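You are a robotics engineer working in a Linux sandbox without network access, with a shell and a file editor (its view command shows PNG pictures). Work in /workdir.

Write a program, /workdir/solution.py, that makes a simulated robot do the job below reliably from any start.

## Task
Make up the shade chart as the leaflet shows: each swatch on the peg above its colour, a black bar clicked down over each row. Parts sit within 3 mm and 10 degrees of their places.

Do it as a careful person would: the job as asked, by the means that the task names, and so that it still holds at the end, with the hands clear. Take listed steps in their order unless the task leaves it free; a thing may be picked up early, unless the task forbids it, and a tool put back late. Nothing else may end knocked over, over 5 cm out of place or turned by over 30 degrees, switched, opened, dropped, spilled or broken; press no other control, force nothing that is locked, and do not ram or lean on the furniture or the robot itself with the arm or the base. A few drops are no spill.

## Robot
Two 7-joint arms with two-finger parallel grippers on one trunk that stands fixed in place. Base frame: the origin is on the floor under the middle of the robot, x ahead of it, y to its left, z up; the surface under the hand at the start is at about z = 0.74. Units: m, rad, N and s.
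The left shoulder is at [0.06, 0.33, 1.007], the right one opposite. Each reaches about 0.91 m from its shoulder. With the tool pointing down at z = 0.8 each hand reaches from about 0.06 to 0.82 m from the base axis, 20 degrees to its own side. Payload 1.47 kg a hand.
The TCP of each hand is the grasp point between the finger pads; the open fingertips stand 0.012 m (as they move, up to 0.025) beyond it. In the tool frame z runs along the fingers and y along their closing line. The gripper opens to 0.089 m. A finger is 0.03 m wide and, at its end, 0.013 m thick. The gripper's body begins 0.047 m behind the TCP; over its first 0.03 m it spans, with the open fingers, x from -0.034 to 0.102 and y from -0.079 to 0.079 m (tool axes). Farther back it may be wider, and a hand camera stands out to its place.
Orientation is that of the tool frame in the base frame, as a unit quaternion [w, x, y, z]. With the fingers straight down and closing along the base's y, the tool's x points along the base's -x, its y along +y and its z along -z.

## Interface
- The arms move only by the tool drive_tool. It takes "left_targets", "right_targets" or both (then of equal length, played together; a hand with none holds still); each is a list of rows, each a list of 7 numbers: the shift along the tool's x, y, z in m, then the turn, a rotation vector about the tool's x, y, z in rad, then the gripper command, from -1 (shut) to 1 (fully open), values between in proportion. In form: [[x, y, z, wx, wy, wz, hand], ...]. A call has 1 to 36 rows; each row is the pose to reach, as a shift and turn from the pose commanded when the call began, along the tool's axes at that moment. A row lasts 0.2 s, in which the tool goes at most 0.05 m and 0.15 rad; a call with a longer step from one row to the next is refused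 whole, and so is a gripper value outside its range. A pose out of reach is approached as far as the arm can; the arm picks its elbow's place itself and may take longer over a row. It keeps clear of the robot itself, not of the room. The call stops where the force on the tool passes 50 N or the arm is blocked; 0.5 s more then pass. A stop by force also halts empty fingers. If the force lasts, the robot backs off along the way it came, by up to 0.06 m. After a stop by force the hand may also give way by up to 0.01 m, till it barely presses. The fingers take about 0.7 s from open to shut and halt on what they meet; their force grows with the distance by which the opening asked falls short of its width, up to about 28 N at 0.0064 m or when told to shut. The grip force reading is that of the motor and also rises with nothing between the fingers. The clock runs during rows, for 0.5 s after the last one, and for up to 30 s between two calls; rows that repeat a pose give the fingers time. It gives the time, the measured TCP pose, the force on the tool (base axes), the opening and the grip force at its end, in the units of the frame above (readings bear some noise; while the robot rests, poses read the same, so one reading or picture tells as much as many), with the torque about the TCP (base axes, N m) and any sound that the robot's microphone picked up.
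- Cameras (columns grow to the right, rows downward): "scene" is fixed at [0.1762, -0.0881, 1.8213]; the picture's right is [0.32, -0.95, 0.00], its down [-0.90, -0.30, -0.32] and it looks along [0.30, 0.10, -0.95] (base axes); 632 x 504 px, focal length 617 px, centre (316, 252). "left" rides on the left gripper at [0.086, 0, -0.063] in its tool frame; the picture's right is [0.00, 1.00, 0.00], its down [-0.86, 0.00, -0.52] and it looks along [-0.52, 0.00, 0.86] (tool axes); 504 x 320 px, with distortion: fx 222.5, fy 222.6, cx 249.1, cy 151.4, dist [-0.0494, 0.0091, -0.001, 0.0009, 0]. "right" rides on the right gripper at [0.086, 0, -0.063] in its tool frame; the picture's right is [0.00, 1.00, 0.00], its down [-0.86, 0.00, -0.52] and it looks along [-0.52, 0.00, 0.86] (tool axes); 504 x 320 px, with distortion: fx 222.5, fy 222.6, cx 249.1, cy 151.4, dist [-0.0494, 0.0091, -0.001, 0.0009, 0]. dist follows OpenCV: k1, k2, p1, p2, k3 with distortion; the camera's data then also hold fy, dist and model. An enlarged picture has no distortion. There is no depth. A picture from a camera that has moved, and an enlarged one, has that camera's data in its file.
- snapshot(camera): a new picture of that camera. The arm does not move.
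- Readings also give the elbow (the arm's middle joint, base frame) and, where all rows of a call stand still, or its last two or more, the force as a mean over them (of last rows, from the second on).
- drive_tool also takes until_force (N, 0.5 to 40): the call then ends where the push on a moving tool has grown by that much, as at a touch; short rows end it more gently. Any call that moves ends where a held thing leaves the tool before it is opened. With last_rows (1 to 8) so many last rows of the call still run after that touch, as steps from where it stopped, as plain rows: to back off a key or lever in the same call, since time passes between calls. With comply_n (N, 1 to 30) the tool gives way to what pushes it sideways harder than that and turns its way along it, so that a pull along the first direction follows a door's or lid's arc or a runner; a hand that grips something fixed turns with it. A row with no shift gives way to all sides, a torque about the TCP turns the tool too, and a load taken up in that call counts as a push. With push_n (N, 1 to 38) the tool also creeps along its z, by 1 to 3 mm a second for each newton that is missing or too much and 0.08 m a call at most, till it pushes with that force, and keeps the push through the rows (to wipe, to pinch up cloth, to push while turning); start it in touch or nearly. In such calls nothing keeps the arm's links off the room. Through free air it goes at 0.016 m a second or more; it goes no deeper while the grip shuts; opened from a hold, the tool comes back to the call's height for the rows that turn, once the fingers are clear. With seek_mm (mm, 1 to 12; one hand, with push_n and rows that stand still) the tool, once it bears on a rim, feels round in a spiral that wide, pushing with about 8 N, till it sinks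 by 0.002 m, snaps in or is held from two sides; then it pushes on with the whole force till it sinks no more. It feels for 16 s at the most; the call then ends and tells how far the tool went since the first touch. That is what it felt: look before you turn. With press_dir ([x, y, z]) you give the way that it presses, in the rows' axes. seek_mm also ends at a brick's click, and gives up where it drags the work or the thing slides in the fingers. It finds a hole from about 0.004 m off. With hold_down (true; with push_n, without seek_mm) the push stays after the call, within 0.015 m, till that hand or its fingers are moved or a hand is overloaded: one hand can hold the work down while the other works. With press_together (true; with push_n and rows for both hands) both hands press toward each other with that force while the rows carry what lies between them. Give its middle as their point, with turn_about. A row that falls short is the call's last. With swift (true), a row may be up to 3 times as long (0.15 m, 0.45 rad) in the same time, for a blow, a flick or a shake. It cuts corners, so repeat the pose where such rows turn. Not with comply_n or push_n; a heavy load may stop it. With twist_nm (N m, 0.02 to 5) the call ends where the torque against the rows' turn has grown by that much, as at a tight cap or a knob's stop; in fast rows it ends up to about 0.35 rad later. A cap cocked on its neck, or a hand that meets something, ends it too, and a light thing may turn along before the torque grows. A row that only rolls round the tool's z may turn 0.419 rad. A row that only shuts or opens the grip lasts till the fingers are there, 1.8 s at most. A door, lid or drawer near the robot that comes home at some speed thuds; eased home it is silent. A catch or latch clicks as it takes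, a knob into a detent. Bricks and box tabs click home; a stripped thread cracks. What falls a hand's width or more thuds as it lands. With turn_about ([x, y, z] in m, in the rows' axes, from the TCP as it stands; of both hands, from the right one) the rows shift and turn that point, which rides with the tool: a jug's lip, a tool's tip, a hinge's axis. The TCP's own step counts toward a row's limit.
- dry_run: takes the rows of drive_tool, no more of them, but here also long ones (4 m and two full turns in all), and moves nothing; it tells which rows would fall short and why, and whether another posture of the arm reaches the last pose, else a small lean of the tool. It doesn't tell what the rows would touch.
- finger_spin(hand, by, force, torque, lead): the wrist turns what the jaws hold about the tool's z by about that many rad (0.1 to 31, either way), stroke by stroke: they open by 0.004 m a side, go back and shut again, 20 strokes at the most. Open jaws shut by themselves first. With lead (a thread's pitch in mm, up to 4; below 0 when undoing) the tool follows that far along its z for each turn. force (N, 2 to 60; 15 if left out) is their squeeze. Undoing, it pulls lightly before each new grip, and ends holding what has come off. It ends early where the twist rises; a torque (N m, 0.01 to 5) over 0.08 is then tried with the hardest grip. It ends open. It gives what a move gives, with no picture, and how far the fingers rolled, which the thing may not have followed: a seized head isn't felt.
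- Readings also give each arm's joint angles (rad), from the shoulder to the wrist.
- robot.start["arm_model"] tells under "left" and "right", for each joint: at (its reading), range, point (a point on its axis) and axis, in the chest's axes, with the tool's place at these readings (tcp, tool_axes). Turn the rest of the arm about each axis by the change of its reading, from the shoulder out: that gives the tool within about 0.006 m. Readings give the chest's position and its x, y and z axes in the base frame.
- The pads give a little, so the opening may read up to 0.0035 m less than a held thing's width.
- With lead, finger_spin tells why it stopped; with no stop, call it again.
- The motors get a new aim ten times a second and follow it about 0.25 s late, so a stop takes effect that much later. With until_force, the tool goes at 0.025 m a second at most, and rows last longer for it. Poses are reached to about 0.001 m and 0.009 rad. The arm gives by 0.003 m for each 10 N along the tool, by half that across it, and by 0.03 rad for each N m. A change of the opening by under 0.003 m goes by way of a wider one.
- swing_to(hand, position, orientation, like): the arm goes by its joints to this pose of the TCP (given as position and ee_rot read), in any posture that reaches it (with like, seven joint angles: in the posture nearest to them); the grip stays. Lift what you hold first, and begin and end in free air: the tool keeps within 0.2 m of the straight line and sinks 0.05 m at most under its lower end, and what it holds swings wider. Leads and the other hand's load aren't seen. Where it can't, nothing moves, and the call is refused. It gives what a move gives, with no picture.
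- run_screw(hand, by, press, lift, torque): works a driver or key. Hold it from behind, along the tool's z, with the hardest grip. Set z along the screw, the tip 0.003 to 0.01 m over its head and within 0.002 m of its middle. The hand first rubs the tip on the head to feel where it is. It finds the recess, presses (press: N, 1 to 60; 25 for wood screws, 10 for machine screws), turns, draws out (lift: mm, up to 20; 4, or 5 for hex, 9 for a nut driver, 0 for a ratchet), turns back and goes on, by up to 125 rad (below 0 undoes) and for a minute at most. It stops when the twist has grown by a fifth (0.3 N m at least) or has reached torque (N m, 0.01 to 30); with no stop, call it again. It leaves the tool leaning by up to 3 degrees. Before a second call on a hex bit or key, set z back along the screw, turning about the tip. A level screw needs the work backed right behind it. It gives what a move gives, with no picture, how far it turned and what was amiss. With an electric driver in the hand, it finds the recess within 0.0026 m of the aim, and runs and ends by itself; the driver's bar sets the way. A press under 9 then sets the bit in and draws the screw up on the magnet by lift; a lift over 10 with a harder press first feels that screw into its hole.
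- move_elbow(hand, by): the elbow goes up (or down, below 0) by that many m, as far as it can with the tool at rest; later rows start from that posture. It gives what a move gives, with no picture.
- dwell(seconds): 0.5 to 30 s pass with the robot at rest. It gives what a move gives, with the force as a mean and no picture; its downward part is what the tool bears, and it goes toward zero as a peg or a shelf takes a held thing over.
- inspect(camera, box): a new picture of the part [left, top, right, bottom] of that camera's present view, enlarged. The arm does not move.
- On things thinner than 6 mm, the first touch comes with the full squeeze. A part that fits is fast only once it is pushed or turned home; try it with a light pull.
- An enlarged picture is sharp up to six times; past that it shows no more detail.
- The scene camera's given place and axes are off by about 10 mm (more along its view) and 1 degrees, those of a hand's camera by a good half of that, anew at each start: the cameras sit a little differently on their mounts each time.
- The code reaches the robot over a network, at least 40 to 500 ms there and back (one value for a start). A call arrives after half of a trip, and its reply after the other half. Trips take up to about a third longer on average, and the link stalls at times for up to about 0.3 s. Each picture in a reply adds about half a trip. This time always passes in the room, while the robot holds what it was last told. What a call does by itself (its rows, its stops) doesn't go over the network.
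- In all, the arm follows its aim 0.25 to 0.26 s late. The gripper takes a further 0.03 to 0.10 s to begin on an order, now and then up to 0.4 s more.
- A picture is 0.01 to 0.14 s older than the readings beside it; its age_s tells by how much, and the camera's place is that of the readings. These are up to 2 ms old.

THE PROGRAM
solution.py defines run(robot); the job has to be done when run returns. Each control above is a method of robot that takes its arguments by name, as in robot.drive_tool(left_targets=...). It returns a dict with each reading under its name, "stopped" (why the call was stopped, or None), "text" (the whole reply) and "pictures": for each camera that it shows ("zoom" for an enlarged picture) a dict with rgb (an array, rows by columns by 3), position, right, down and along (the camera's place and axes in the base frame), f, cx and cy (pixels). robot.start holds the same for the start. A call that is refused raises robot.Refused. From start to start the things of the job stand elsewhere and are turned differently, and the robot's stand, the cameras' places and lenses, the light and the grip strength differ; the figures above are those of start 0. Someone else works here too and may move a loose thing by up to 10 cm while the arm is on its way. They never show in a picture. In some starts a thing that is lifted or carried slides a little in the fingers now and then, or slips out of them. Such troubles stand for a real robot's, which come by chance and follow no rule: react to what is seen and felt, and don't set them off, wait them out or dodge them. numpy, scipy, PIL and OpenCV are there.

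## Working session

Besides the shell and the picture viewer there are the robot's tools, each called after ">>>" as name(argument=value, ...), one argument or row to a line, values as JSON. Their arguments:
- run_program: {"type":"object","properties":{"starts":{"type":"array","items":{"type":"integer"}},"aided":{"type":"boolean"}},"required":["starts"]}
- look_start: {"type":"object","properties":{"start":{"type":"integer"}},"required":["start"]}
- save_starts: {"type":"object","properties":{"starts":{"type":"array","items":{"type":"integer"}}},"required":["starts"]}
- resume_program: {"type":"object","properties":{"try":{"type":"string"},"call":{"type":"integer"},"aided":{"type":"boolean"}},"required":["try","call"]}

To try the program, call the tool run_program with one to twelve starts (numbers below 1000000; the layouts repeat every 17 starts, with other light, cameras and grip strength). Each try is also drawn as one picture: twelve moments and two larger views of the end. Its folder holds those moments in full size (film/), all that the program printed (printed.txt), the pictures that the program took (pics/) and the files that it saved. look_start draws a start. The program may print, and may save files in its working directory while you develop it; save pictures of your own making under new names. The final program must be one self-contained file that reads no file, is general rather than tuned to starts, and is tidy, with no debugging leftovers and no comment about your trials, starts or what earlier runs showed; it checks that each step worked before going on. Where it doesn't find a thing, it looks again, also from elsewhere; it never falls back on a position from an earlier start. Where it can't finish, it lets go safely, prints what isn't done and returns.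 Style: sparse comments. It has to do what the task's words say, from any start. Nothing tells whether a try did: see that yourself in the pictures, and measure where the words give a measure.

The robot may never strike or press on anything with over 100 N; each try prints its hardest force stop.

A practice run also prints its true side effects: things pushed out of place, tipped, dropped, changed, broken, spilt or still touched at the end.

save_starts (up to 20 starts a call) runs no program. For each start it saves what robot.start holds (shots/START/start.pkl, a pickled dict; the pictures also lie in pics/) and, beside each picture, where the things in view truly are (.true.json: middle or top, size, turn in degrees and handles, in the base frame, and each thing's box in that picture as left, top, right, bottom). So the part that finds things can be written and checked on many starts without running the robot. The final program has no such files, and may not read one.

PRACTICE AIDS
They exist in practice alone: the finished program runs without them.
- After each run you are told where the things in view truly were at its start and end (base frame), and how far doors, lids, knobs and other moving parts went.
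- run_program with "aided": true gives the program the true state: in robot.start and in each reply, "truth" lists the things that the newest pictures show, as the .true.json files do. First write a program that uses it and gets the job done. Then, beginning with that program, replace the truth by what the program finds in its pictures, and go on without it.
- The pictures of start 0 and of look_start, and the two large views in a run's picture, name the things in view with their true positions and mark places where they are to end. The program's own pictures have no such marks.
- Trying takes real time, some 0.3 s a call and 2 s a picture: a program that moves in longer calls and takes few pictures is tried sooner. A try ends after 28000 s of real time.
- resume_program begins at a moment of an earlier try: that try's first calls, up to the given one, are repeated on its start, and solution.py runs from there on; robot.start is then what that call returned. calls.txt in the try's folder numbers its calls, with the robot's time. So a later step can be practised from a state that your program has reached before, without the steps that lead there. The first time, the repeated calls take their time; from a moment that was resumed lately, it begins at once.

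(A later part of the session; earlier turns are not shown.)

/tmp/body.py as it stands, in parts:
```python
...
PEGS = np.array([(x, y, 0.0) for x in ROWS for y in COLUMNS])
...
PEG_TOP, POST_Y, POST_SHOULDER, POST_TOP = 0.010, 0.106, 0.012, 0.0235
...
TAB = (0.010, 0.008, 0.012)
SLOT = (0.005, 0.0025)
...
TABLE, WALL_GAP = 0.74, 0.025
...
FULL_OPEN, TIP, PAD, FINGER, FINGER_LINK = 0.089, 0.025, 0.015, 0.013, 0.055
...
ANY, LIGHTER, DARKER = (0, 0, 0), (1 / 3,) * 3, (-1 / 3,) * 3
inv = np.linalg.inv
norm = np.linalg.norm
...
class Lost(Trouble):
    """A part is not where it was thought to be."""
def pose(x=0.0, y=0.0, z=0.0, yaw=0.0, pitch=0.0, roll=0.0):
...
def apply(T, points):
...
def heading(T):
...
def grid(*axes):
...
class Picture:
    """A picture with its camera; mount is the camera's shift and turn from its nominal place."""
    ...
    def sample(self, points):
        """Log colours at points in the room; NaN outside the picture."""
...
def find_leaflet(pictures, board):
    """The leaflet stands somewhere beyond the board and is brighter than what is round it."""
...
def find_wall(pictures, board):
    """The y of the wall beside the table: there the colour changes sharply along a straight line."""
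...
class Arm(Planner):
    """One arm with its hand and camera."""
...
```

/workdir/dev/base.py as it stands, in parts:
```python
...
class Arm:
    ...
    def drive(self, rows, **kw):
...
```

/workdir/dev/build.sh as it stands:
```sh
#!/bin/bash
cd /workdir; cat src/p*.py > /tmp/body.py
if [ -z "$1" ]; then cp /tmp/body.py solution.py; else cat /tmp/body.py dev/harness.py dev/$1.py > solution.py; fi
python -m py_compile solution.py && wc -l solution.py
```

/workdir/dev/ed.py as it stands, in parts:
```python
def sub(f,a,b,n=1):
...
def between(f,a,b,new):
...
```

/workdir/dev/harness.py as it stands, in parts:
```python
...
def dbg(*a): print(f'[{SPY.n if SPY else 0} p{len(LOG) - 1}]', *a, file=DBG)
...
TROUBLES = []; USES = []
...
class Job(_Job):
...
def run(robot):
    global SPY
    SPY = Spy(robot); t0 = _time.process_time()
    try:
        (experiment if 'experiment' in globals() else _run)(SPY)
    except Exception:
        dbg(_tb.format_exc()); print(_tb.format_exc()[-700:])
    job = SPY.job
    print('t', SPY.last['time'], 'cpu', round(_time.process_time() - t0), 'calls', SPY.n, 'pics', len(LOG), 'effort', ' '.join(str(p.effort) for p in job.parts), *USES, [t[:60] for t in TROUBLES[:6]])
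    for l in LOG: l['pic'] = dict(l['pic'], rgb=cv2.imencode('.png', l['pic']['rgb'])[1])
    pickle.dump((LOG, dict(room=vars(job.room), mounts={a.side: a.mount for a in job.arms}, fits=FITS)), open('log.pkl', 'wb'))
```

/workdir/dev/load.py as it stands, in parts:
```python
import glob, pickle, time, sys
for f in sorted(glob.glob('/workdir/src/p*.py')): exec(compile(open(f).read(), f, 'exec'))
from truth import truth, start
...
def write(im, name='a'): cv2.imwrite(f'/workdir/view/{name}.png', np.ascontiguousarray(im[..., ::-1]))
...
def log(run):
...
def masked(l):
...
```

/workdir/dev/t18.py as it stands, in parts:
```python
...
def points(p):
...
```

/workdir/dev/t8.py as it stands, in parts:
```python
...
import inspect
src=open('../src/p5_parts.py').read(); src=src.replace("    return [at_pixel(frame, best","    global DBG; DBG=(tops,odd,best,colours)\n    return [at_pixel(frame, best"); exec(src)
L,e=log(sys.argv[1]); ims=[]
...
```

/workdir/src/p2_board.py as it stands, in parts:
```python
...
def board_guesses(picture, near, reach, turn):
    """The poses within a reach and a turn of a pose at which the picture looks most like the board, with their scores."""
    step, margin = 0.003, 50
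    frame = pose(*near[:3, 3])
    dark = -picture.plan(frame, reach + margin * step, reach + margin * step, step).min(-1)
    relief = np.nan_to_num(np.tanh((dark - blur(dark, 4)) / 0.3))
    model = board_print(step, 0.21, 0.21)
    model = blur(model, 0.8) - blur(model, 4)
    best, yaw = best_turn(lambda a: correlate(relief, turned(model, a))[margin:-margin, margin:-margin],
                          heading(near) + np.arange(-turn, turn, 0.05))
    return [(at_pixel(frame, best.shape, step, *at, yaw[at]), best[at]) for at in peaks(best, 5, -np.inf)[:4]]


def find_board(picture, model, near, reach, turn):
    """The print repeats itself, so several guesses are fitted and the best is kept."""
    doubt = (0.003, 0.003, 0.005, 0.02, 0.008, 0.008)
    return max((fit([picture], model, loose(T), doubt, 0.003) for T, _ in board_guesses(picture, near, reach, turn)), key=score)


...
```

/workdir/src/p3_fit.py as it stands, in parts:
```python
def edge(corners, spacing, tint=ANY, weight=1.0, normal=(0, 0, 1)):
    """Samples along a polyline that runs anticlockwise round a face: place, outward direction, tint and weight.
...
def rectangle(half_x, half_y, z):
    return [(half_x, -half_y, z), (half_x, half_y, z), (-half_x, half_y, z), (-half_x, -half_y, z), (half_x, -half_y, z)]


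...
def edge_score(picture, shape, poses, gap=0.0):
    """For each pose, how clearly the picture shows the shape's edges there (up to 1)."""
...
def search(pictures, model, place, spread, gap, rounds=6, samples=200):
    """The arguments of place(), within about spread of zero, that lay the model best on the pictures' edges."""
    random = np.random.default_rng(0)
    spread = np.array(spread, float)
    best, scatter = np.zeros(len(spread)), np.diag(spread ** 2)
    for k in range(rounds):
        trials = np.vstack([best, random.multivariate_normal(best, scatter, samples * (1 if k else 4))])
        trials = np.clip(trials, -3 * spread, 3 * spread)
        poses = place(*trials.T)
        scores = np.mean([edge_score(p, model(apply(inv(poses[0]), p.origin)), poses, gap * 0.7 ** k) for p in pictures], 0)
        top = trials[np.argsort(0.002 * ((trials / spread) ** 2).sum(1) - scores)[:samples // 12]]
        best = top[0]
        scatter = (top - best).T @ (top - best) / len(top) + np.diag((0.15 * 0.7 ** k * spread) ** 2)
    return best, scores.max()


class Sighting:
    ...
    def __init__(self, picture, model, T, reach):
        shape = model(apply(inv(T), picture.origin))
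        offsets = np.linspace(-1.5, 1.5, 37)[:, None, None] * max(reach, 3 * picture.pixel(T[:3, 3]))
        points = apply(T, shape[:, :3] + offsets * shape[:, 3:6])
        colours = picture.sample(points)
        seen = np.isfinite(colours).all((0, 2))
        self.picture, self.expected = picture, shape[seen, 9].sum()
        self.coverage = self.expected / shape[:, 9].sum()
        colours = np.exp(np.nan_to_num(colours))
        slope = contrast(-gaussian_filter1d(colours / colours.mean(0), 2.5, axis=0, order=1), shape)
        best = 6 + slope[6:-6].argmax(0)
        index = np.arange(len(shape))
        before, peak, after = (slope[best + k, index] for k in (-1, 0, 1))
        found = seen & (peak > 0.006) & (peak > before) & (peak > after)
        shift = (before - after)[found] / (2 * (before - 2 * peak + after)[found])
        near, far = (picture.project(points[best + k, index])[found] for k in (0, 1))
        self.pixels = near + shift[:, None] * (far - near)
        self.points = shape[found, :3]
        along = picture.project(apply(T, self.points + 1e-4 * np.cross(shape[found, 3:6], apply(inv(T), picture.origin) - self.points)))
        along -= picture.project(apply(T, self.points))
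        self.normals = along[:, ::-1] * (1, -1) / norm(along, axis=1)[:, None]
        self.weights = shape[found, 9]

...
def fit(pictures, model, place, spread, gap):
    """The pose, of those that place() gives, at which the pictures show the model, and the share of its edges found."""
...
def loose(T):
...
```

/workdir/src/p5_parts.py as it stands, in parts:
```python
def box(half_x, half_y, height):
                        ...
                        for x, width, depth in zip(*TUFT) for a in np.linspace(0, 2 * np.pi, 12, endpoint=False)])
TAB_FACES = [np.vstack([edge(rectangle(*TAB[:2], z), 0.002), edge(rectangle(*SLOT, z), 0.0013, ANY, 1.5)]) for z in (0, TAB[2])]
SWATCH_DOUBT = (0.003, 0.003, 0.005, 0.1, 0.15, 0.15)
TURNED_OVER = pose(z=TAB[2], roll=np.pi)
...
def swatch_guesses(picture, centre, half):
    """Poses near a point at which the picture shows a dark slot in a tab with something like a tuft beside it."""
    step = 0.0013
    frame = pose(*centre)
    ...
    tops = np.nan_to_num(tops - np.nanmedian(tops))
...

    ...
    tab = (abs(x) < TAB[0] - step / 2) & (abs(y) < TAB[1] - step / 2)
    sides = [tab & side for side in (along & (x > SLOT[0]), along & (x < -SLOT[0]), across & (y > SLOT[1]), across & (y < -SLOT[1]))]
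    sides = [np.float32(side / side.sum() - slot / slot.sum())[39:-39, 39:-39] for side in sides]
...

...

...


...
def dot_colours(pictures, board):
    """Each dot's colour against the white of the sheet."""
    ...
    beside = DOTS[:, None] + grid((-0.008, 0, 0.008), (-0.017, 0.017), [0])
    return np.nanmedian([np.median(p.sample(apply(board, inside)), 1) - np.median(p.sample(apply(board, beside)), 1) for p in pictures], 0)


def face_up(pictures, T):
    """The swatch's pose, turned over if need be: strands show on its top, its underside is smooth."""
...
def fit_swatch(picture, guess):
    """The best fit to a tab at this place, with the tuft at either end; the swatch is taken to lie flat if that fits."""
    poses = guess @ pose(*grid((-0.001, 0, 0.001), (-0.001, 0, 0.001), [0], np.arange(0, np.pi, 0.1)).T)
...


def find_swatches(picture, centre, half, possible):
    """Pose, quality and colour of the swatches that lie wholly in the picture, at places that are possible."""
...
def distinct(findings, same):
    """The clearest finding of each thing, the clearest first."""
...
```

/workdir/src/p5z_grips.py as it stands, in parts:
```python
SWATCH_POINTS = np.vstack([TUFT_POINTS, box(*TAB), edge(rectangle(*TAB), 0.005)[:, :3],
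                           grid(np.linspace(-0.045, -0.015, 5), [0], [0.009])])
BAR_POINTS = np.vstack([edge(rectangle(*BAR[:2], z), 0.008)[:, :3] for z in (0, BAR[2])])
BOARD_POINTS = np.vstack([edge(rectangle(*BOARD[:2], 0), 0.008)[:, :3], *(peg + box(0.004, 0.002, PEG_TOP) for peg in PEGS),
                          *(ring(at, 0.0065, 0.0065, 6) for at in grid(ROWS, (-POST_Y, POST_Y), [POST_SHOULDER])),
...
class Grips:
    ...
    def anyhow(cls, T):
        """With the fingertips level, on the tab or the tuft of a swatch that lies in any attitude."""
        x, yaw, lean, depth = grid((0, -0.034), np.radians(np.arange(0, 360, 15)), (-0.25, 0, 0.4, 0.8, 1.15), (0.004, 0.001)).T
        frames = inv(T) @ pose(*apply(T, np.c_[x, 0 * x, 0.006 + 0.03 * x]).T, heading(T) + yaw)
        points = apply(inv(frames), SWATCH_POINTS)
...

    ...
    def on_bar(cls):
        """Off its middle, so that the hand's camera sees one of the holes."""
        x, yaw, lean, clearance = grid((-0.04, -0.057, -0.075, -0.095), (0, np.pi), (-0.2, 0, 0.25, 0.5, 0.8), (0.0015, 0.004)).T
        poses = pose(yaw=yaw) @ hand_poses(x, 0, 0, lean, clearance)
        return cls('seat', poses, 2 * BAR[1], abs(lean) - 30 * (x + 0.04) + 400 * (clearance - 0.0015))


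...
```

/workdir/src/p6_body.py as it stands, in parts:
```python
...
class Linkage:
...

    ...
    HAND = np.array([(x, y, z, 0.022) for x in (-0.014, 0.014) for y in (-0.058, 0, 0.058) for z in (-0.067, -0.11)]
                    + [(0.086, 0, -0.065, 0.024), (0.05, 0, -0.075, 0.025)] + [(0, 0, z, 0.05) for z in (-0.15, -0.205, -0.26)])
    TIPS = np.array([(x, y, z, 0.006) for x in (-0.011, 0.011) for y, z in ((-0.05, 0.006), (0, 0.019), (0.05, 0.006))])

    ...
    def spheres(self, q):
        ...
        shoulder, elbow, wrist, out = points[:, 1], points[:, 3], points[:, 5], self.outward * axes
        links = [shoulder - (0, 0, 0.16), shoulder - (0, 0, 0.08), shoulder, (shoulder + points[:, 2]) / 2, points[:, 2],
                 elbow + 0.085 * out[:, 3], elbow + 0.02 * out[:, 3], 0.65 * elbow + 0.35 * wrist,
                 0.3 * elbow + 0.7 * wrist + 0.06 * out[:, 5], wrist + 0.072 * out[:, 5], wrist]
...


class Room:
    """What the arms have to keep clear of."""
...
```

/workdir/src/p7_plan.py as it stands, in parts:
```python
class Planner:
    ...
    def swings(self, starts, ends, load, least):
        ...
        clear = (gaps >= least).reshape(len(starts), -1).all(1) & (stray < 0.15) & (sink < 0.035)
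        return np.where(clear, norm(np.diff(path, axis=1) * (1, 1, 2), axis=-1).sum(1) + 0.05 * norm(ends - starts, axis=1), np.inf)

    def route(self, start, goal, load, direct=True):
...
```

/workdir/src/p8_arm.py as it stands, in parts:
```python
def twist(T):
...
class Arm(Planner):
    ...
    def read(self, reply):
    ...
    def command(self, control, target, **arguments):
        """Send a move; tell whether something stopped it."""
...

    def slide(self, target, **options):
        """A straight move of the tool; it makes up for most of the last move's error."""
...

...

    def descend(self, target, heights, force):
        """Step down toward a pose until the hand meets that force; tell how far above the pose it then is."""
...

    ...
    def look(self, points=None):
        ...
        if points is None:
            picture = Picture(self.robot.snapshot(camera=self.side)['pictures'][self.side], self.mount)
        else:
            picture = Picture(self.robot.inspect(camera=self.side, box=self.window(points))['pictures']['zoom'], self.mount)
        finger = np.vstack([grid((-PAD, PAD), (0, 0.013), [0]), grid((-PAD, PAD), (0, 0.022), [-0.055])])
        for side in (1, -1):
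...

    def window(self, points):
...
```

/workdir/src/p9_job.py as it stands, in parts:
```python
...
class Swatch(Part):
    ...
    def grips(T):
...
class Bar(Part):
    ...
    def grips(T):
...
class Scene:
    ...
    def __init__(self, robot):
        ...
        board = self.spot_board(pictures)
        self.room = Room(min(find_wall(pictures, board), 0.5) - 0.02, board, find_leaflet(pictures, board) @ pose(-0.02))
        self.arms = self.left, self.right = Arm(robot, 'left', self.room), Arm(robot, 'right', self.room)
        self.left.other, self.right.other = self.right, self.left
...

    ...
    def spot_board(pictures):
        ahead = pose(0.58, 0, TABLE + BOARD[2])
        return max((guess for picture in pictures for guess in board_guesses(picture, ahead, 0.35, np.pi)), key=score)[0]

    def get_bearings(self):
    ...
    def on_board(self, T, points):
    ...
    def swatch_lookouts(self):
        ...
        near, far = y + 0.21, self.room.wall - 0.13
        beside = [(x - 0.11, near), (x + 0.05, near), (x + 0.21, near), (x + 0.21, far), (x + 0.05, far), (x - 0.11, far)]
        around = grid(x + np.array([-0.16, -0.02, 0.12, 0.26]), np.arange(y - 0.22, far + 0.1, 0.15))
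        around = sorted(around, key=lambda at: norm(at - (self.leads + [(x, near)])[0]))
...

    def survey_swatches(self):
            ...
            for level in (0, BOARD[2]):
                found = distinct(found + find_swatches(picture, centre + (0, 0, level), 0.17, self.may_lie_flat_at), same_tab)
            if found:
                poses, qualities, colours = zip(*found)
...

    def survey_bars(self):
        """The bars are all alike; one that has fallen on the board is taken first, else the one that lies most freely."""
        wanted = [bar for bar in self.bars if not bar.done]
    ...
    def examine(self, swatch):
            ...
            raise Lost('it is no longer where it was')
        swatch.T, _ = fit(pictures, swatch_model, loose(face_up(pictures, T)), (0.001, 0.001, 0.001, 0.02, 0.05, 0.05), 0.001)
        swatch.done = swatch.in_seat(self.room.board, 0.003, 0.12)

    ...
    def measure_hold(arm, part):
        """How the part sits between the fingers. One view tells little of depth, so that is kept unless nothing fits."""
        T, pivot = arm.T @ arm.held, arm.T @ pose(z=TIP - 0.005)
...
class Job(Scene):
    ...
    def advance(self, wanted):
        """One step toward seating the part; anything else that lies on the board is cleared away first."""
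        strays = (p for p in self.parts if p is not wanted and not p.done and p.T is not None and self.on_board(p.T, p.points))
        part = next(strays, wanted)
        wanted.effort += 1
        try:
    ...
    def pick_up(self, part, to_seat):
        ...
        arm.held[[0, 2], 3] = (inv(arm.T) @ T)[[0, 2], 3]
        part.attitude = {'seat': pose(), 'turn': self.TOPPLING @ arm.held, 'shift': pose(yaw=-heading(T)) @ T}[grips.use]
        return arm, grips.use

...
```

```bash
cd /workdir; export OPENBLAS_NUM_THREADS=1; cp -r src /tmp/src_before_tidy; python - <<'E'
import sys; sys.path.insert(0,'dev')
from ed import *
f='src/p2_board.py'
sub(f,'"""The poses within a reach and a turn of a pose at which the picture looks most like the board, with their scores."""','"""The poses within a reach and a turn of a pose at which the picture looks most like the board, with scores."""')
sub(f,"""    return max((fit([picture], model, loose(T), doubt, 0.003) for T, _ in board_guesses(picture, near, reach, turn)), key=score)
""","""    guesses = board_guesses(picture, near, reach, turn)
    return max((fit([picture], model, loose(T), doubt, 0.003) for T, _ in guesses), key=score)
""")
f='src/p3_fit.py'
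sub(f,"[(half_x, -half_y, z), (half_x, half_y, z), (-half_x, half_y, z), (-half_x, -half_y, z), (half_x, -half_y, z)]","[(x * half_x, y * half_y, z) for x, y in ((1, -1), (1, 1), (-1, 1), (-1, -1), (1, -1))]")
sub(f,"""        scores = np.mean([edge_score(p, model(apply(inv(poses[0]), p.origin)), poses, gap * 0.7 ** k) for p in pictures], 0)
""","""        shapes = [model(apply(inv(poses[0]), p.origin)) for p in pictures]
        scores = np.mean([edge_score(p, shape, poses, gap * 0.7 ** k) for p, shape in zip(pictures, shapes)], 0)
""")
sub(f,"""        shape = model(apply(inv(T), picture.origin))
        offsets""","""        eye = apply(inv(T), picture.origin)
        shape = model(eye)
        offsets""")
sub(f,"np.cross(shape[found, 3:6], apply(inv(T), picture.origin) - self.points)","np.cross(shape[found, 3:6], eye - self.points)")
f='src/p5_parts.py'
sub(f,"TAB_FACES = [np.vstack([edge(rectangle(*TAB[:2], z), 0.002), edge(rectangle(*SLOT, z), 0.0013, ANY, 1.5)]) for z in (0, TAB[2])]",
"TAB_FACES = [np.vstack([edge(rectangle(*TAB[:2], z), 0.002), edge(rectangle(*SLOT, z), 0.0013, ANY, 1.5)])\n             for z in (0, TAB[2])]")
sub(f,"    sides = [tab & side for side in (along & (x > SLOT[0]), along & (x < -SLOT[0]), across & (y > SLOT[1]), across & (y < -SLOT[1]))]",
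"    sides = tab & [along & (x > SLOT[0]), along & (x < -SLOT[0]), across & (y > SLOT[1]), across & (y < -SLOT[1])]")
sub(f,"""    return np.nanmedian([np.median(p.sample(apply(board, inside)), 1) - np.median(p.sample(apply(board, beside)), 1) for p in pictures], 0)
""","""    dot, sheet = (np.median([p.sample(apply(board, points)) for p in pictures], 2) for points in (inside, beside))
    return np.nanmedian(dot - sheet, 0)
""")
sub(f,'"""The best fit to a tab at this place, with the tuft at either end; the swatch is taken to lie flat if that fits."""','"""The best fit to a tab at this place, with the tuft at either end; lying flat is preferred."""')
f='src/p5z_grips.py'
sub(f,"[:, :3], *(peg + box(0.004, 0.002, PEG_TOP) for peg in PEGS),","[:, :3],\n                          *(peg + box(0.004, 0.002, PEG_TOP) for peg in PEGS),")
sub(f,"""        x, yaw, lean, depth = grid((0, -0.034), np.radians(np.arange(0, 360, 15)), (-0.25, 0, 0.4, 0.8, 1.15), (0.004, 0.001)).T
""","""        yaws, leans = np.radians(np.arange(0, 360, 15)), (-0.25, 0, 0.4, 0.8, 1.15)
        x, yaw, lean, depth = grid((0, -0.034), yaws, leans, (0.004, 0.001)).T
""")
sub(f,"""        x, yaw, lean, clearance = grid((-0.04, -0.057, -0.075, -0.095), (0, np.pi), (-0.2, 0, 0.25, 0.5, 0.8), (0.0015, 0.004)).T
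""","""        places, leans = (-0.04, -0.057, -0.075, -0.095), (-0.2, 0, 0.25, 0.5, 0.8)
        x, yaw, lean, clearance = grid(places, (0, np.pi), leans, (0.0015, 0.004)).T
""")
f='src/p6_body.py'
sub(f,"(0.05, 0, -0.075, 0.025)] + [(0, 0, z, 0.05)","(0.05, 0, -0.075, 0.025)]\n                    + [(0, 0, z, 0.05)")
sub(f,"""(shoulder + points[:, 2]) / 2, points[:, 2],
                 elbow + 0.085""","""(shoulder + points[:, 2]) / 2,
                 points[:, 2], elbow + 0.085""")
f='src/p7_plan.py'
sub(f,"""        return np.where(clear, norm(np.diff(path, axis=1) * (1, 1, 2), axis=-1).sum(1) + 0.05 * norm(ends - starts, axis=1), np.inf)
""","""        length = norm(np.diff(path, axis=1) * (1, 1, 2), axis=-1).sum(1) + 0.05 * norm(ends - starts, axis=1)
        return np.where(clear, length, np.inf)
""")
f='src/p8_arm.py'
between(f,"    def slide","    def descend",'''    def drive(self, rows, target, **options):
        rows = [[*row.tolist(), 2 * self.width / FULL_OPEN - 1] for row in rows]
        return self.command(self.robot.drive_tool, target, **{self.side + '_targets': rows}, **options)

    def slide(self, target, **options):
        """A straight move of the tool; it makes up for most of the last move's error."""
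        row = twist(inv(self.T) @ target) - 0.3 * twist(inv(self.T) @ self.aim)
        n = int(min(36, 1 + max(norm(row[:3]) / 0.025, norm(row[3:]) / 0.12)))
        return self.drive([row * k / n for k in range(1, n + 1)], target, **options)

    def grip(self, width):
        self.width = min(float(width), FULL_OPEN)
        self.drive([np.zeros(6)], self.aim)

''')
sub(f,"""            picture = Picture(self.robot.snapshot(camera=self.side)['pictures'][self.side], self.mount)
        else:
            picture = Picture(self.robot.inspect(camera=self.side, box=self.window(points))['pictures']['zoom'], self.mount)
""","""            data = self.robot.snapshot(camera=self.side)['pictures'][self.side]
        else:
            data = self.robot.inspect(camera=self.side, box=self.window(points))['pictures']['zoom']
        picture = Picture(data, self.mount)
""")
f='src/p9_job.py'
sub(f,"""        self.room = Room(min(find_wall(pictures, board), 0.5) - 0.02, board, find_leaflet(pictures, board) @ pose(-0.02))
""","""        # Until the hands' cameras have had a look, wall and leaflet are given a wide berth.
        wall, leaflet = min(find_wall(pictures, board), 0.5) - 0.02, find_leaflet(pictures, board) @ pose(-0.02)
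        self.room = Room(wall, board, leaflet)
""")
sub(f,"""        return max((guess for picture in pictures for guess in board_guesses(picture, ahead, 0.35, np.pi)), key=score)[0]
""","""        guesses = [guess for picture in pictures for guess in board_guesses(picture, ahead, 0.35, np.pi)]
        return max(guesses, key=score)[0]
""")
sub(f,"""        beside = [(x - 0.11, near), (x + 0.05, near), (x + 0.21, near), (x + 0.21, far), (x + 0.05, far), (x - 0.11, far)]
""","""        xs = x + np.array([-0.11, 0.05, 0.21])
        beside = [*grid(xs, [near]), *grid(xs[::-1], [far])]
""")
sub(f,"""                found = distinct(found + find_swatches(picture, centre + (0, 0, level), 0.17, self.may_lie_flat_at), same_tab)
""","""                found += find_swatches(picture, centre + (0, 0, level), 0.17, self.may_lie_flat_at)
            found = distinct(found, same_tab)
""")
sub(f,'"""The bars are all alike; one that has fallen on the board is taken first, else the one that lies most freely."""','"""The bars are all alike; one that has fallen on the board is taken first, else the least crowded."""')
sub(f,"""        swatch.T, _ = fit(pictures, swatch_model, loose(face_up(pictures, T)), (0.001, 0.001, 0.001, 0.02, 0.05, 0.05), 0.001)
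""","""        doubt = (0.001, 0.001, 0.001, 0.02, 0.05, 0.05)
        swatch.T, _ = fit(pictures, swatch_model, loose(face_up(pictures, T)), doubt, 0.001)
""")
sub(f,'"""How the part sits between the fingers. One view tells little of depth, so that is kept unless nothing fits."""','"""How the part sits between the fingers. One view tells little of depth, so that is varied last."""')
sub(f,"""        strays = (p for p in self.parts if p is not wanted and not p.done and p.T is not None and self.on_board(p.T, p.points))
        part = next(strays, wanted)
""","""        others = [p for p in self.parts if p is not wanted and not p.done and p.T is not None]
        part = next((p for p in others if self.on_board(p.T, p.points)), wanted)
""")
sub(f,"""        part.attitude = {'seat': pose(), 'turn': self.TOPPLING @ arm.held, 'shift': pose(yaw=-heading(T)) @ T}[grips.use]
""","""        attitudes = {'seat': pose(), 'turn': self.TOPPLING @ arm.held, 'shift': pose(yaw=-heading(T)) @ T}
        part.attitude = attitudes[grips.use]
""")
E
awk 'length>120 {print FILENAME":"FNR": "$0}' src/p*.py; cd dev; cat > w3.py <<'E'
exec(open('load.py').read())
L,e=log('025_start29')
P=[masked(l) for l in L[5:10]]
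B=L[10]['board']
print(dot_colours(P,B)[:3])
P=masked(L[13]); c=L[13]['T'][:3,3]*(1,1,0)+(0,0,TABLE)
print([(T[:3,3],round(q,2)) for T,q,_ in find_swatches(P,c,0.17,lambda T:True)])
E
python w3.py; sed -i 's#/workdir/src/p#/tmp/src_before_tidy/p#' load.py; python w3.py; sed -i 's#/tmp/src_before_tidy/p#/workdir/src/p#' load.py; head -2 load.py
```

```text
[[-1.5042 -1.4534 -1.4061]
 [-0.8574 -1.2154 -1.4304]
 [-0.2297 -0.4145 -0.712 ]]
[(array([0.5552, 0.2145, 0.74  ]), np.float64(0.88)), (array([0.7192, 0.1225, 0.74  ]), np.float64(0.9)), (array([0.643 , 0.0744, 0.74  ]), np.float64(0.94)), (array([0.4255, 0.1931, 0.74  ]), np.float64(0.84)), (array([0.4609, 0.1119, 0.74  ]), np.float64(0.91)), (array([0.5167, 0.0755, 0.74  ]), np.float64(0.86)), (array([0.6428, 0.0746, 0.7409]), np.float64(0.92))]
[[-1.5042 -1.4534 -1.4061]
 [-0.8574 -1.2154 -1.4304]
 [-0.2297 -0.4145 -0.712 ]]
[(array([0.5552, 0.2145, 0.74  ]), np.float64(0.88)), (array([0.7192, 0.1225, 0.74  ]), np.float64(0.9)), (array([0.643 , 0.0744, 0.74  ]), np.float64(0.94)), (array([0.4255, 0.1931, 0.74  ]), np.float64(0.84)), (array([0.4609, 0.1119, 0.74  ]), np.float64(0.91)), (array([0.5167, 0.0755, 0.74  ]), np.float64(0.86)), (array([0.6428, 0.0746, 0.7409]), np.float64(0.92))]
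import glob, pickle, time, sys
for f in sorted(glob.glob('/workdir/src/p*.py')): exec(compile(open(f).read(), f, 'exec'))
```

```bash
cd /workdir; cat dev/e10.py; cat > dev/e11.py <<'E'
RND = np.random.default_rng(int(abs(_time.time()) * 1000) % 100000)
_swing, _descend, _pick = Arm.swing, Arm.descend, Job.pick_up
PLAN = dict(when=None, n=0)
def _drop(arm, why):
    PLAN['when'] = None; PLAN['n'] += 1; dbg('FORCED DROP', why, arm.T[:3, 3]); USES.append('D')
    arm.held = None; arm.grip(0.03); arm.grip(0); raise Lost('forced')
def swing(self, goal):
    if self.held is not None and PLAN['when'] == 'swing':
        _swing(self, self.q + RND.uniform(0.3, 0.95) * (goal - self.q)); _drop(self, 'swing')
    _swing(self, goal)
def descend(self, target, heights, force):
    r = _descend(self, target, heights, force)
    if self.held is not None and PLAN['when'] == 'hover': _drop(self, 'hover')
    return r
def pick_up(self, part, to_seat):
    r = _pick(self, part, to_seat)
    p = (0.5 if isinstance(part, Bar) else 0.33) if part.effort <= 3 else 0.1
    PLAN['when'] = RND.choice(['swing', 'swing', 'swing', 'hover']) if RND.random() < p else None
    return r
Arm.swing, Arm.descend, Job.pick_up = swing, descend, pick_up
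E
python - <<'E'
s=open('/workdir/dev/harness.py').read()
s=s.replace("cv2.imencode('.png', l['pic']['rgb'])[1]","cv2.imencode('.jpg', l['pic']['rgb'], [cv2.IMWRITE_JPEG_QUALITY, 98, cv2.IMWRITE_JPEG_SAMPLING_FACTOR, cv2.IMWRITE_JPEG_SAMPLING_FACTOR_444])[1]")
s=s.replace("[t[:60] for t in TROUBLES[:6]]","[t[:50] for t in TROUBLES if 'forced' not in t][:6]")
open('/workdir/dev/harness.py','w').write(s)
import cv2; print(cv2.IMWRITE_JPEG_SAMPLING_FACTOR_444)
E
dev/build.sh e11
```

```text
def experiment(robot):
    job = Job(robot); job.get_bearings(); rng = np.random.default_rng(int(abs(robot.start['left_position'][0]) * 1e4))
    plan = {'swatch 1': 'flip', 'swatch 2': 'drop', 'swatch 3': 'flip', 'swatch 4': 'drop', 'bar 1': 'drop'}
    def behind(T):
        lean = np.array([1.0, 1.1, 1.2, 1.3])
        return Grips('turn', hand_poses(-0.003, 0, 0, lean, 0.003), 2 * TAB[1], 5 * (1.3 - lean)), Grips.anyhow(T)
    real_put, real_down = job.put_on, job.set_down
    def put_on(arm, part):
        if plan.get(part.name) == 'drop':
            del plan[part.name]
            at = job.room.board @ pose(rng.uniform(-0.08, 0.12), rng.uniform(-0.08, 0.08), rng.uniform(0.06, 0.1), np.linspace(0, 6, 12), 0, rng.uniform(-0.5, 0.5))
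            arm.go((at @ inv(arm.held))[:, None], rng.uniform(0, 1, 12))
            arm.held = None; arm.grip(0.05); arm.width = 0
            raise Lost('dropped on purpose')
        real_put(arm, part)
    def set_down(arm, part):
        place = real_down(arm, part)
        if plan.get(part.name) == 'flip' and abs(part.attitude[2, 2]) < 0.9:
            del plan[part.name], part.grips
        return place
    job.put_on, job.set_down = put_on, set_down
    for part in job.swatches[:4] + job.bars[:1]:
        if plan[part.name] == 'flip': part.grips = behind
        while not part.done and part.effort < 24:
            for p in job.parts[:job.parts.index(part)]:
                if not p.done and p in job.swatches[:4]: job.advance(p); break
            else: job.advance(part)
    job.withdraw()
1118481
1637 solution.py
```

>>> run_program(
  starts=[34,36,39,42,45,48],
  aided=true,
)

```text
start 34: the program ran to its end; ended at 1405 s after 840 calls; force stops 0; side effects: none; picture: runs/026_start34/film.png
truly, at the start (base frame, m): shade board middle [0.504, -0.091, 0.759], turned -93.0 degrees; black swatch middle [0.775, 0.28, 0.746], turned 105.0 degrees; brown swatch middle [0.484, 0.096, 0.746], turned -176.0 degrees; beige swatch middle [0.398, 0.277, 0.746], turned -148.0 degrees; white swatch middle [0.636, 0.126, 0.746], turned -50.0 degrees; red swatch middle [0.528, 0.229, 0.746], turned -104.0 degrees; orange swatch middle [0.411, 0.369, 0.746], turned -77.0 degrees; yellow swatch middle [0.522, 0.295, 0.746], turned 91.0 degrees; pink swatch middle [0.618, 0.419, 0.746], turned -61.0 degrees; purple swatch middle [0.624, 0.221, 0.746], turned 88.0 degrees; blue swatch middle [0.637, 0.29, 0.746], turned -88.0 degrees;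 green swatch middle [0.746, 0.189, 0.746], turned -23.0 degrees; grey swatch middle [0.417, 0.095, 0.746], turned -34.0 degrees; clamp bar middle [0.488, -0.278, 0.754], turned 3.0 degrees; clamp bar middle [0.49, -0.32, 0.754], turned 3.0 degrees; clamp bar middle [0.481, -0.433, 0.75], turned -144.0 degrees
truly, at the end (base frame, m): shade board middle [0.504, -0.092, 0.759], turned -93.0 degrees; black swatch middle [0.589, -0.027, 0.76], turned -94.0 degrees; brown swatch middle [0.586, -0.073, 0.76], turned -94.0 degrees; beige swatch middle [0.584, -0.119, 0.76], turned -93.0 degrees; white swatch middle [0.581, -0.165, 0.76], turned -93.0 degrees; red swatch middle [0.503, -0.023, 0.76], turned -93.0 degrees; orange swatch middle [0.5, -0.069, 0.76], turned -94.0 degrees; yellow swatch middle [0.498, -0.115, 0.76], turned -93.0 degrees; pink swatch middle [0.495, -0.16, 0.76], turned -93.0 degrees; purple swatch middle [0.417, -0.017, 0.76], turned -93.0 degrees; blue swatch middle [0.414, -0.064, 0.76], turned -93.0 degrees; green swatch middle [0.412, -0.109, 0.76], turned -93.0 degrees; grey swatch middle [0.409, -0.155, 0.76], turned -94.0 degrees; clamp bar middle [0.436, -0.088, 0.771], turned 87.0 degrees; clamp bar middle [0.522, -0.093, 0.771], turned 87.0 degrees; clamp bar middle [0.608, -0.097, 0.771], turned -93.0 degrees
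t 1404.9 cpu 386 calls 840 pics 204 effort 6 1 1 1 1 11 1 1 7 1 5 1 2 2 2 D D D 6shift D 9turn D []

start 36: the program ran to its end; ended at 2003 s after 1168 calls; force stops 1, the hardest at 50 N; side effects: none; picture: runs/026_start36/film.png
truly, at the start (base frame, m): shade board middle [0.581, -0.05, 0.759], turned -89.0 degrees; black swatch middle [0.5, 0.154, 0.746], turned 159.0 degrees; brown swatch middle [0.577, 0.171, 0.746], turned -180.0 degrees; beige swatch middle [0.452, 0.393, 0.746], turned 72.0 degrees; white swatch middle [0.79, 0.277, 0.746], turned 89.0 degrees; red swatch middle [0.582, 0.247, 0.746], turned 95.0 degrees; orange swatch middle [0.648, 0.439, 0.746], turned -23.0 degrees; yellow swatch middle [0.728, 0.204, 0.746], turned -18.0 degrees; pink swatch middle [0.681, 0.12, 0.746], turned 78.0 degrees; purple swatch middle [0.415, 0.271, 0.746], turned -28.0 degrees; blue swatch middle [0.603, 0.314, 0.746], turned -78.0 degrees; green swatch middle [0.559, 0.383, 0.746], turned -112.0 degrees; grey swatch middle [0.481, 0.269, 0.746], turned 17.0 degrees; clamp bar middle [0.593, -0.308, 0.754], turned 177.0 degrees; clamp bar middle [0.597, -0.26, 0.754], turned -5.0 degrees; clamp bar middle [0.631, -0.396, 0.744], turned 4.0 degrees
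truly, at the end (base frame, m): shade board middle [0.581, -0.05, 0.759], turned -89.0 degrees; black swatch middle [0.66, 0.02, 0.76], turned -90.0 degrees; brown swatch middle [0.661, -0.027, 0.76], turned -89.0 degrees; beige swatch middle [0.661, -0.072, 0.76], turned -90.0 degrees; white swatch middle [0.662, -0.118, 0.76], turned -90.0 degrees; red swatch middle [0.575, 0.018, 0.76], turned -89.0 degrees; orange swatch middle [0.575, -0.027, 0.76], turned -89.0 degrees; yellow swatch middle [0.576, -0.074, 0.76], turned -89.0 degrees; pink swatch middle [0.577, -0.119, 0.76], turned -90.0 degrees; purple swatch middle [0.488, 0.017, 0.76], turned -89.0 degrees; blue swatch middle [0.489, -0.029, 0.76], turned -89.0 degrees; green swatch middle [0.49, -0.075, 0.76], turned -89.0 degrees; grey swatch middle [0.49, -0.12, 0.76], turned -90.0 degrees; clamp bar middle [0.684, -0.05, 0.771], turned 91.0 degrees; clamp bar middle [0.599, -0.05, 0.771], turned 91.0 degrees; clamp bar middle [0.513, -0.051, 0.771], turned 91.0 degrees
t 2002.9 cpu 571 calls 1168 pics 282 effort 6 2 9 11 1 1 6 3 1 1 17 1 7 2 2 D D 3shift D D 4shift 4turn D D 11shift 11turn 11turn D 11turn D D ['672:set_down:the left arm cannot get there', '674:set_down:the left arm cannot get there']

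start 39: the program ran to its end; ended at 1251 s after 696 calls; force stops 0; side effects: none; picture: runs/026_start39/film.png
truly, at the start (base frame, m): shade board middle [0.564, -0.075, 0.759], turned 96.0 degrees; black swatch middle [0.437, 0.412, 0.746], turned 158.0 degrees; brown swatch middle [0.445, 0.116, 0.746], turned -58.0 degrees; beige swatch middle [0.509, 0.35, 0.746], turned 142.0 degrees; white swatch middle [0.619, 0.122, 0.746], turned -96.0 degrees; red swatch middle [0.537, 0.226, 0.746], turned 149.0 degrees; orange swatch middle [0.473, 0.245, 0.746], turned 9.0 degrees; yellow swatch middle [0.612, 0.299, 0.746], turned 78.0 degrees; pink swatch middle [0.395, 0.31, 0.746], turned 9.0 degrees; purple swatch middle [0.54, 0.422, 0.746], turned -96.0 degrees; blue swatch middle [0.771, 0.231, 0.746], turned 62.0 degrees; green swatch middle [0.695, 0.225, 0.746], turned 167.0 degrees; grey swatch middle [0.396, 0.188, 0.746], turned -118.0 degrees; clamp bar middle [0.505, -0.406, 0.744], turned -169.0 degrees; clamp bar middle [0.588, -0.305, 0.754], turned 4.0 degrees; clamp bar middle [0.591, -0.347, 0.754], turned 4.0 degrees
truly, at the end (base frame, m): shade board middle [0.564, -0.074, 0.759], turned 95.0 degrees; black swatch middle [0.49, -0.151, 0.76], turned 95.0 degrees; brown swatch middle [0.485, -0.105, 0.76], turned 95.0 degrees; beige swatch middle [0.481, -0.059, 0.76], turned 95.0 degrees; white swatch middle [0.476, -0.013, 0.76], turned 96.0 degrees; red swatch middle [0.576, -0.142, 0.76], turned 96.0 degrees; orange swatch middle [0.571, -0.097, 0.76], turned 95.0 degrees; yellow swatch middle [0.566, -0.051, 0.76], turned 95.0 degrees; pink swatch middle [0.562, -0.003, 0.76], turned 100.0 degrees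; purple swatch middle [0.661, -0.134, 0.76], turned 96.0 degrees; blue swatch middle [0.657, -0.088, 0.76], turned 95.0 degrees; green swatch middle [0.653, -0.043, 0.76], turned 96.0 degrees; grey swatch middle [0.648, 0.003, 0.76], turned 96.0 degrees; clamp bar middle [0.46, -0.084, 0.771], turned -85.0 degrees; clamp bar middle [0.631, -0.068, 0.771], turned 95.0 degrees; clamp bar middle [0.546, -0.076, 0.771], turned 95.0 degrees
t 1250.7 cpu 296 calls 696 pics 155 effort 2 1 1 1 1 1 1 5 3 1 1 1 2 6 2 D 9shift D []

start 42: the program ran to its end; ended at 2563 s after 1345 calls; force stops 1, the hardest at 50 N; side effects: none; picture: runs/026_start42/film.png
truly, at the start (base frame, m): shade board middle [0.726, -0.091, 0.759], turned -90.0 degrees; black swatch middle [0.923, 0.234, 0.746], turned 136.0 degrees; brown swatch middle [0.672, 0.134, 0.746], turned -155.0 degrees; beige swatch middle [0.532, 0.182, 0.746], turned 167.0 degrees; white swatch middle [0.829, 0.088, 0.746], turned -67.0 degrees; red swatch middle [0.616, 0.409, 0.746], turned 36.0 degrees; orange swatch middle [0.701, 0.3, 0.746], turned -35.0 degrees; yellow swatch middle [0.739, 0.221, 0.746], turned -76.0 degrees; pink swatch middle [0.551, 0.082, 0.746], turned 71.0 degrees; purple swatch middle [0.614, 0.238, 0.746], turned 144.0 degrees; blue swatch middle [0.887, 0.368, 0.746], turned 77.0 degrees; green swatch middle [0.807, 0.167, 0.746], turned 93.0 degrees; grey swatch middle [0.566, 0.326, 0.746], turned -135.0 degrees; clamp bar middle [0.733, -0.265, 0.754], turned 2.0 degrees; clamp bar middle [0.713, -0.44, 0.744], turned -165.0 degrees; clamp bar middle [0.736, -0.349, 0.754], turned 2.0 degrees
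truly, at the end (base frame, m): shade board middle [0.724, -0.092, 0.759], turned -90.0 degrees; black swatch middle [0.805, -0.022, 0.76], turned -91.0 degrees; brown swatch middle [0.805, -0.069, 0.76], turned -90.0 degrees; beige swatch middle [0.805, -0.114, 0.76], turned -90.0 degrees; white swatch middle [0.806, -0.161, 0.76], turned -90.0 degrees; red swatch middle [0.719, -0.023, 0.76], turned -90.0 degrees; orange swatch middle [0.719, -0.068, 0.76], turned -90.0 degrees; yellow swatch middle [0.719, -0.114, 0.76], turned -90.0 degrees; pink swatch middle [0.72, -0.161, 0.76], turned -90.0 degrees; purple swatch middle [0.633, -0.022, 0.76], turned -90.0 degrees; blue swatch middle [0.633, -0.068, 0.76], turned -90.0 degrees; green swatch middle [0.633, -0.115, 0.76], turned -90.0 degrees; grey swatch middle [0.633, -0.161, 0.76], turned -89.0 degrees; clamp bar middle [0.742, -0.091, 0.771], turned 90.0 degrees; clamp bar middle [0.828, -0.091, 0.771], turned -90.0 degrees; clamp bar middle [0.656, -0.092, 0.771], turned 90.0 degrees
t 2563.1 cpu 784 calls 1344 pics 326 effort 8 5 6 5 4 6 1 6 7 2 2 9 2 2 6 1shift D D D D D D D 9shift D 12shift D D []

start 45: the program ran to its end; ended at 1630 s after 941 calls; force stops 0; side effects: none; picture: runs/026_start45/film.png
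truly, at the start (base frame, m): shade board middle [0.601, -0.105, 0.759], turned -92.0 degrees; black swatch middle [0.47, 0.293, 0.746], turned -153.0 degrees; brown swatch middle [0.563, 0.097, 0.746], turned -86.0 degrees; beige swatch middle [0.464, 0.425, 0.746], turned -61.0 degrees; white swatch middle [0.643, 0.239, 0.746], turned -65.0 degrees; red swatch middle [0.661, 0.393, 0.746], turned -179.0 degrees; orange swatch middle [0.475, 0.104, 0.746], turned -116.0 degrees; yellow swatch middle [0.629, 0.162, 0.746], turned 46.0 degrees; pink swatch middle [0.846, 0.187, 0.746], turned -93.0 degrees; purple swatch middle [0.461, 0.225, 0.746], turned -92.0 degrees; blue swatch middle [0.568, 0.412, 0.746], turned 108.0 degrees; green swatch middle [0.794, 0.131, 0.746], turned -66.0 degrees; grey swatch middle [0.516, 0.169, 0.746], turned 100.0 degrees; clamp bar middle [0.549, -0.461, 0.744], turned 176.0 degrees; clamp bar middle [0.664, -0.314, 0.754], turned 174.0 degrees; clamp bar middle [0.528, -0.393, 0.744], turned 0.0 degrees
truly, at the end (base frame, m): shade board middle [0.601, -0.105, 0.759], turned -92.0 degrees; black swatch middle [0.685, -0.039, 0.76], turned -93.0 degrees; brown swatch middle [0.682, -0.085, 0.76], turned -93.0 degrees; beige swatch middle [0.681, -0.131, 0.76], turned -91.0 degrees; white swatch middle [0.68, -0.177, 0.76], turned -92.0 degrees; red swatch middle [0.598, -0.035, 0.76], turned -92.0 degrees; orange swatch middle [0.596, -0.082, 0.76], turned -93.0 degrees; yellow swatch middle [0.595, -0.128, 0.76], turned -92.0 degrees; pink swatch middle [0.593, -0.174, 0.76], turned -93.0 degrees; purple swatch middle [0.513, -0.033, 0.76], turned -93.0 degrees; blue swatch middle [0.511, -0.079, 0.76], turned -92.0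 degrees; green swatch middle [0.509, -0.125, 0.76], turned -92.0 degrees; grey swatch middle [0.508, -0.17, 0.76], turned -93.0 degrees; clamp bar middle [0.705, -0.109, 0.771], turned -92.0 degrees; clamp bar middle [0.619, -0.105, 0.771], turned -92.0 degrees; clamp bar middle [0.533, -0.102, 0.771], turned 88.0 degrees
t 1629.8 cpu 513 calls 941 pics 231 effort 12 1 3 1 5 1 1 1 5 1 1 1 2 10 6 1turn 1turn 3shift D D D ['58:hover_over_seat:it slipped out of the fingers', '92:set_down:the left arm cannot get there', '94:set_down:the left arm cannot get there', '355:hover_over_seat:it slipped out of the fingers', '772:hover_over_seat:it slipped out of the fingers']

start 48: the program ran to its end; ended at 2633 s after 1373 calls; force stops 0; side effects: none; picture: runs/026_start48/film.png
truly, at the start (base frame, m): shade board middle [0.418, -0.084, 0.759], turned -90.0 degrees; black swatch middle [0.212, 0.136, 0.746], turned 152.0 degrees; brown swatch middle [0.486, 0.179, 0.746], turned -98.0 degrees; beige swatch middle [0.693, 0.176, 0.746], turned 112.0 degrees; white swatch middle [0.556, 0.167, 0.746], turned 2.0 degrees; red swatch middle [0.235, 0.389, 0.746], turned -105.0 degrees; orange swatch middle [0.476, 0.381, 0.746], turned 18.0 degrees; yellow swatch middle [0.351, 0.375, 0.746], turned -41.0 degrees; pink swatch middle [0.388, 0.19, 0.746], turned -97.0 degrees; purple swatch middle [0.294, 0.166, 0.746], turned 10.0 degrees; blue swatch middle [0.379, 0.094, 0.746], turned 65.0 degrees; green swatch middle [0.473, 0.099, 0.746], turned -156.0 degrees; grey swatch middle [0.445, 0.273, 0.746], turned -146.0 degrees; clamp bar middle [0.458, -0.266, 0.754], turned -8.0 degrees; clamp bar middle [0.3, -0.42, 0.744], turned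 10.0 degrees; clamp bar middle [0.316, -0.313, 0.754], turned 1.0 degrees
truly, at the end (base frame, m): shade board middle [0.418, -0.085, 0.759], turned -90.0 degrees; black swatch middle [0.499, -0.015, 0.76], turned -93.0 degrees; brown swatch middle [0.498, -0.062, 0.76], turned -90.0 degrees; beige swatch middle [0.498, -0.108, 0.76], turned -91.0 degrees; white swatch middle [0.498, -0.153, 0.76], turned -90.0 degrees; red swatch middle [0.412, -0.015, 0.76], turned -91.0 degrees; orange swatch middle [0.413, -0.062, 0.76], turned -90.0 degrees; yellow swatch middle [0.412, -0.107, 0.76], turned -89.0 degrees; pink swatch middle [0.413, -0.153, 0.76], turned -90.0 degrees; purple swatch middle [0.327, -0.016, 0.76], turned -90.0 degrees; blue swatch middle [0.327, -0.061, 0.76], turned -90.0 degrees; green swatch middle [0.326, -0.107, 0.76], turned -90.0 degrees; grey swatch middle [0.327, -0.154, 0.76], turned -89.0 degrees; clamp bar middle [0.436, -0.085, 0.771], turned 90.0 degrees; clamp bar middle [0.522, -0.085, 0.771], turned 90.0 degrees; clamp bar middle [0.35, -0.084, 0.771], turned 90.0 degrees
t 2633.2 cpu 782 calls 1370 pics 358 effort 6 14 3 1 5 15 5 2 5 1 6 2 2 6 2 D D 2shift 2turn D 2turn 3shift D D 6shift 6turn 6shift 6turn D D D 12shift D ['604:set_down:the right arm cannot get there', '606:set_down:the right arm cannot get there']
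```

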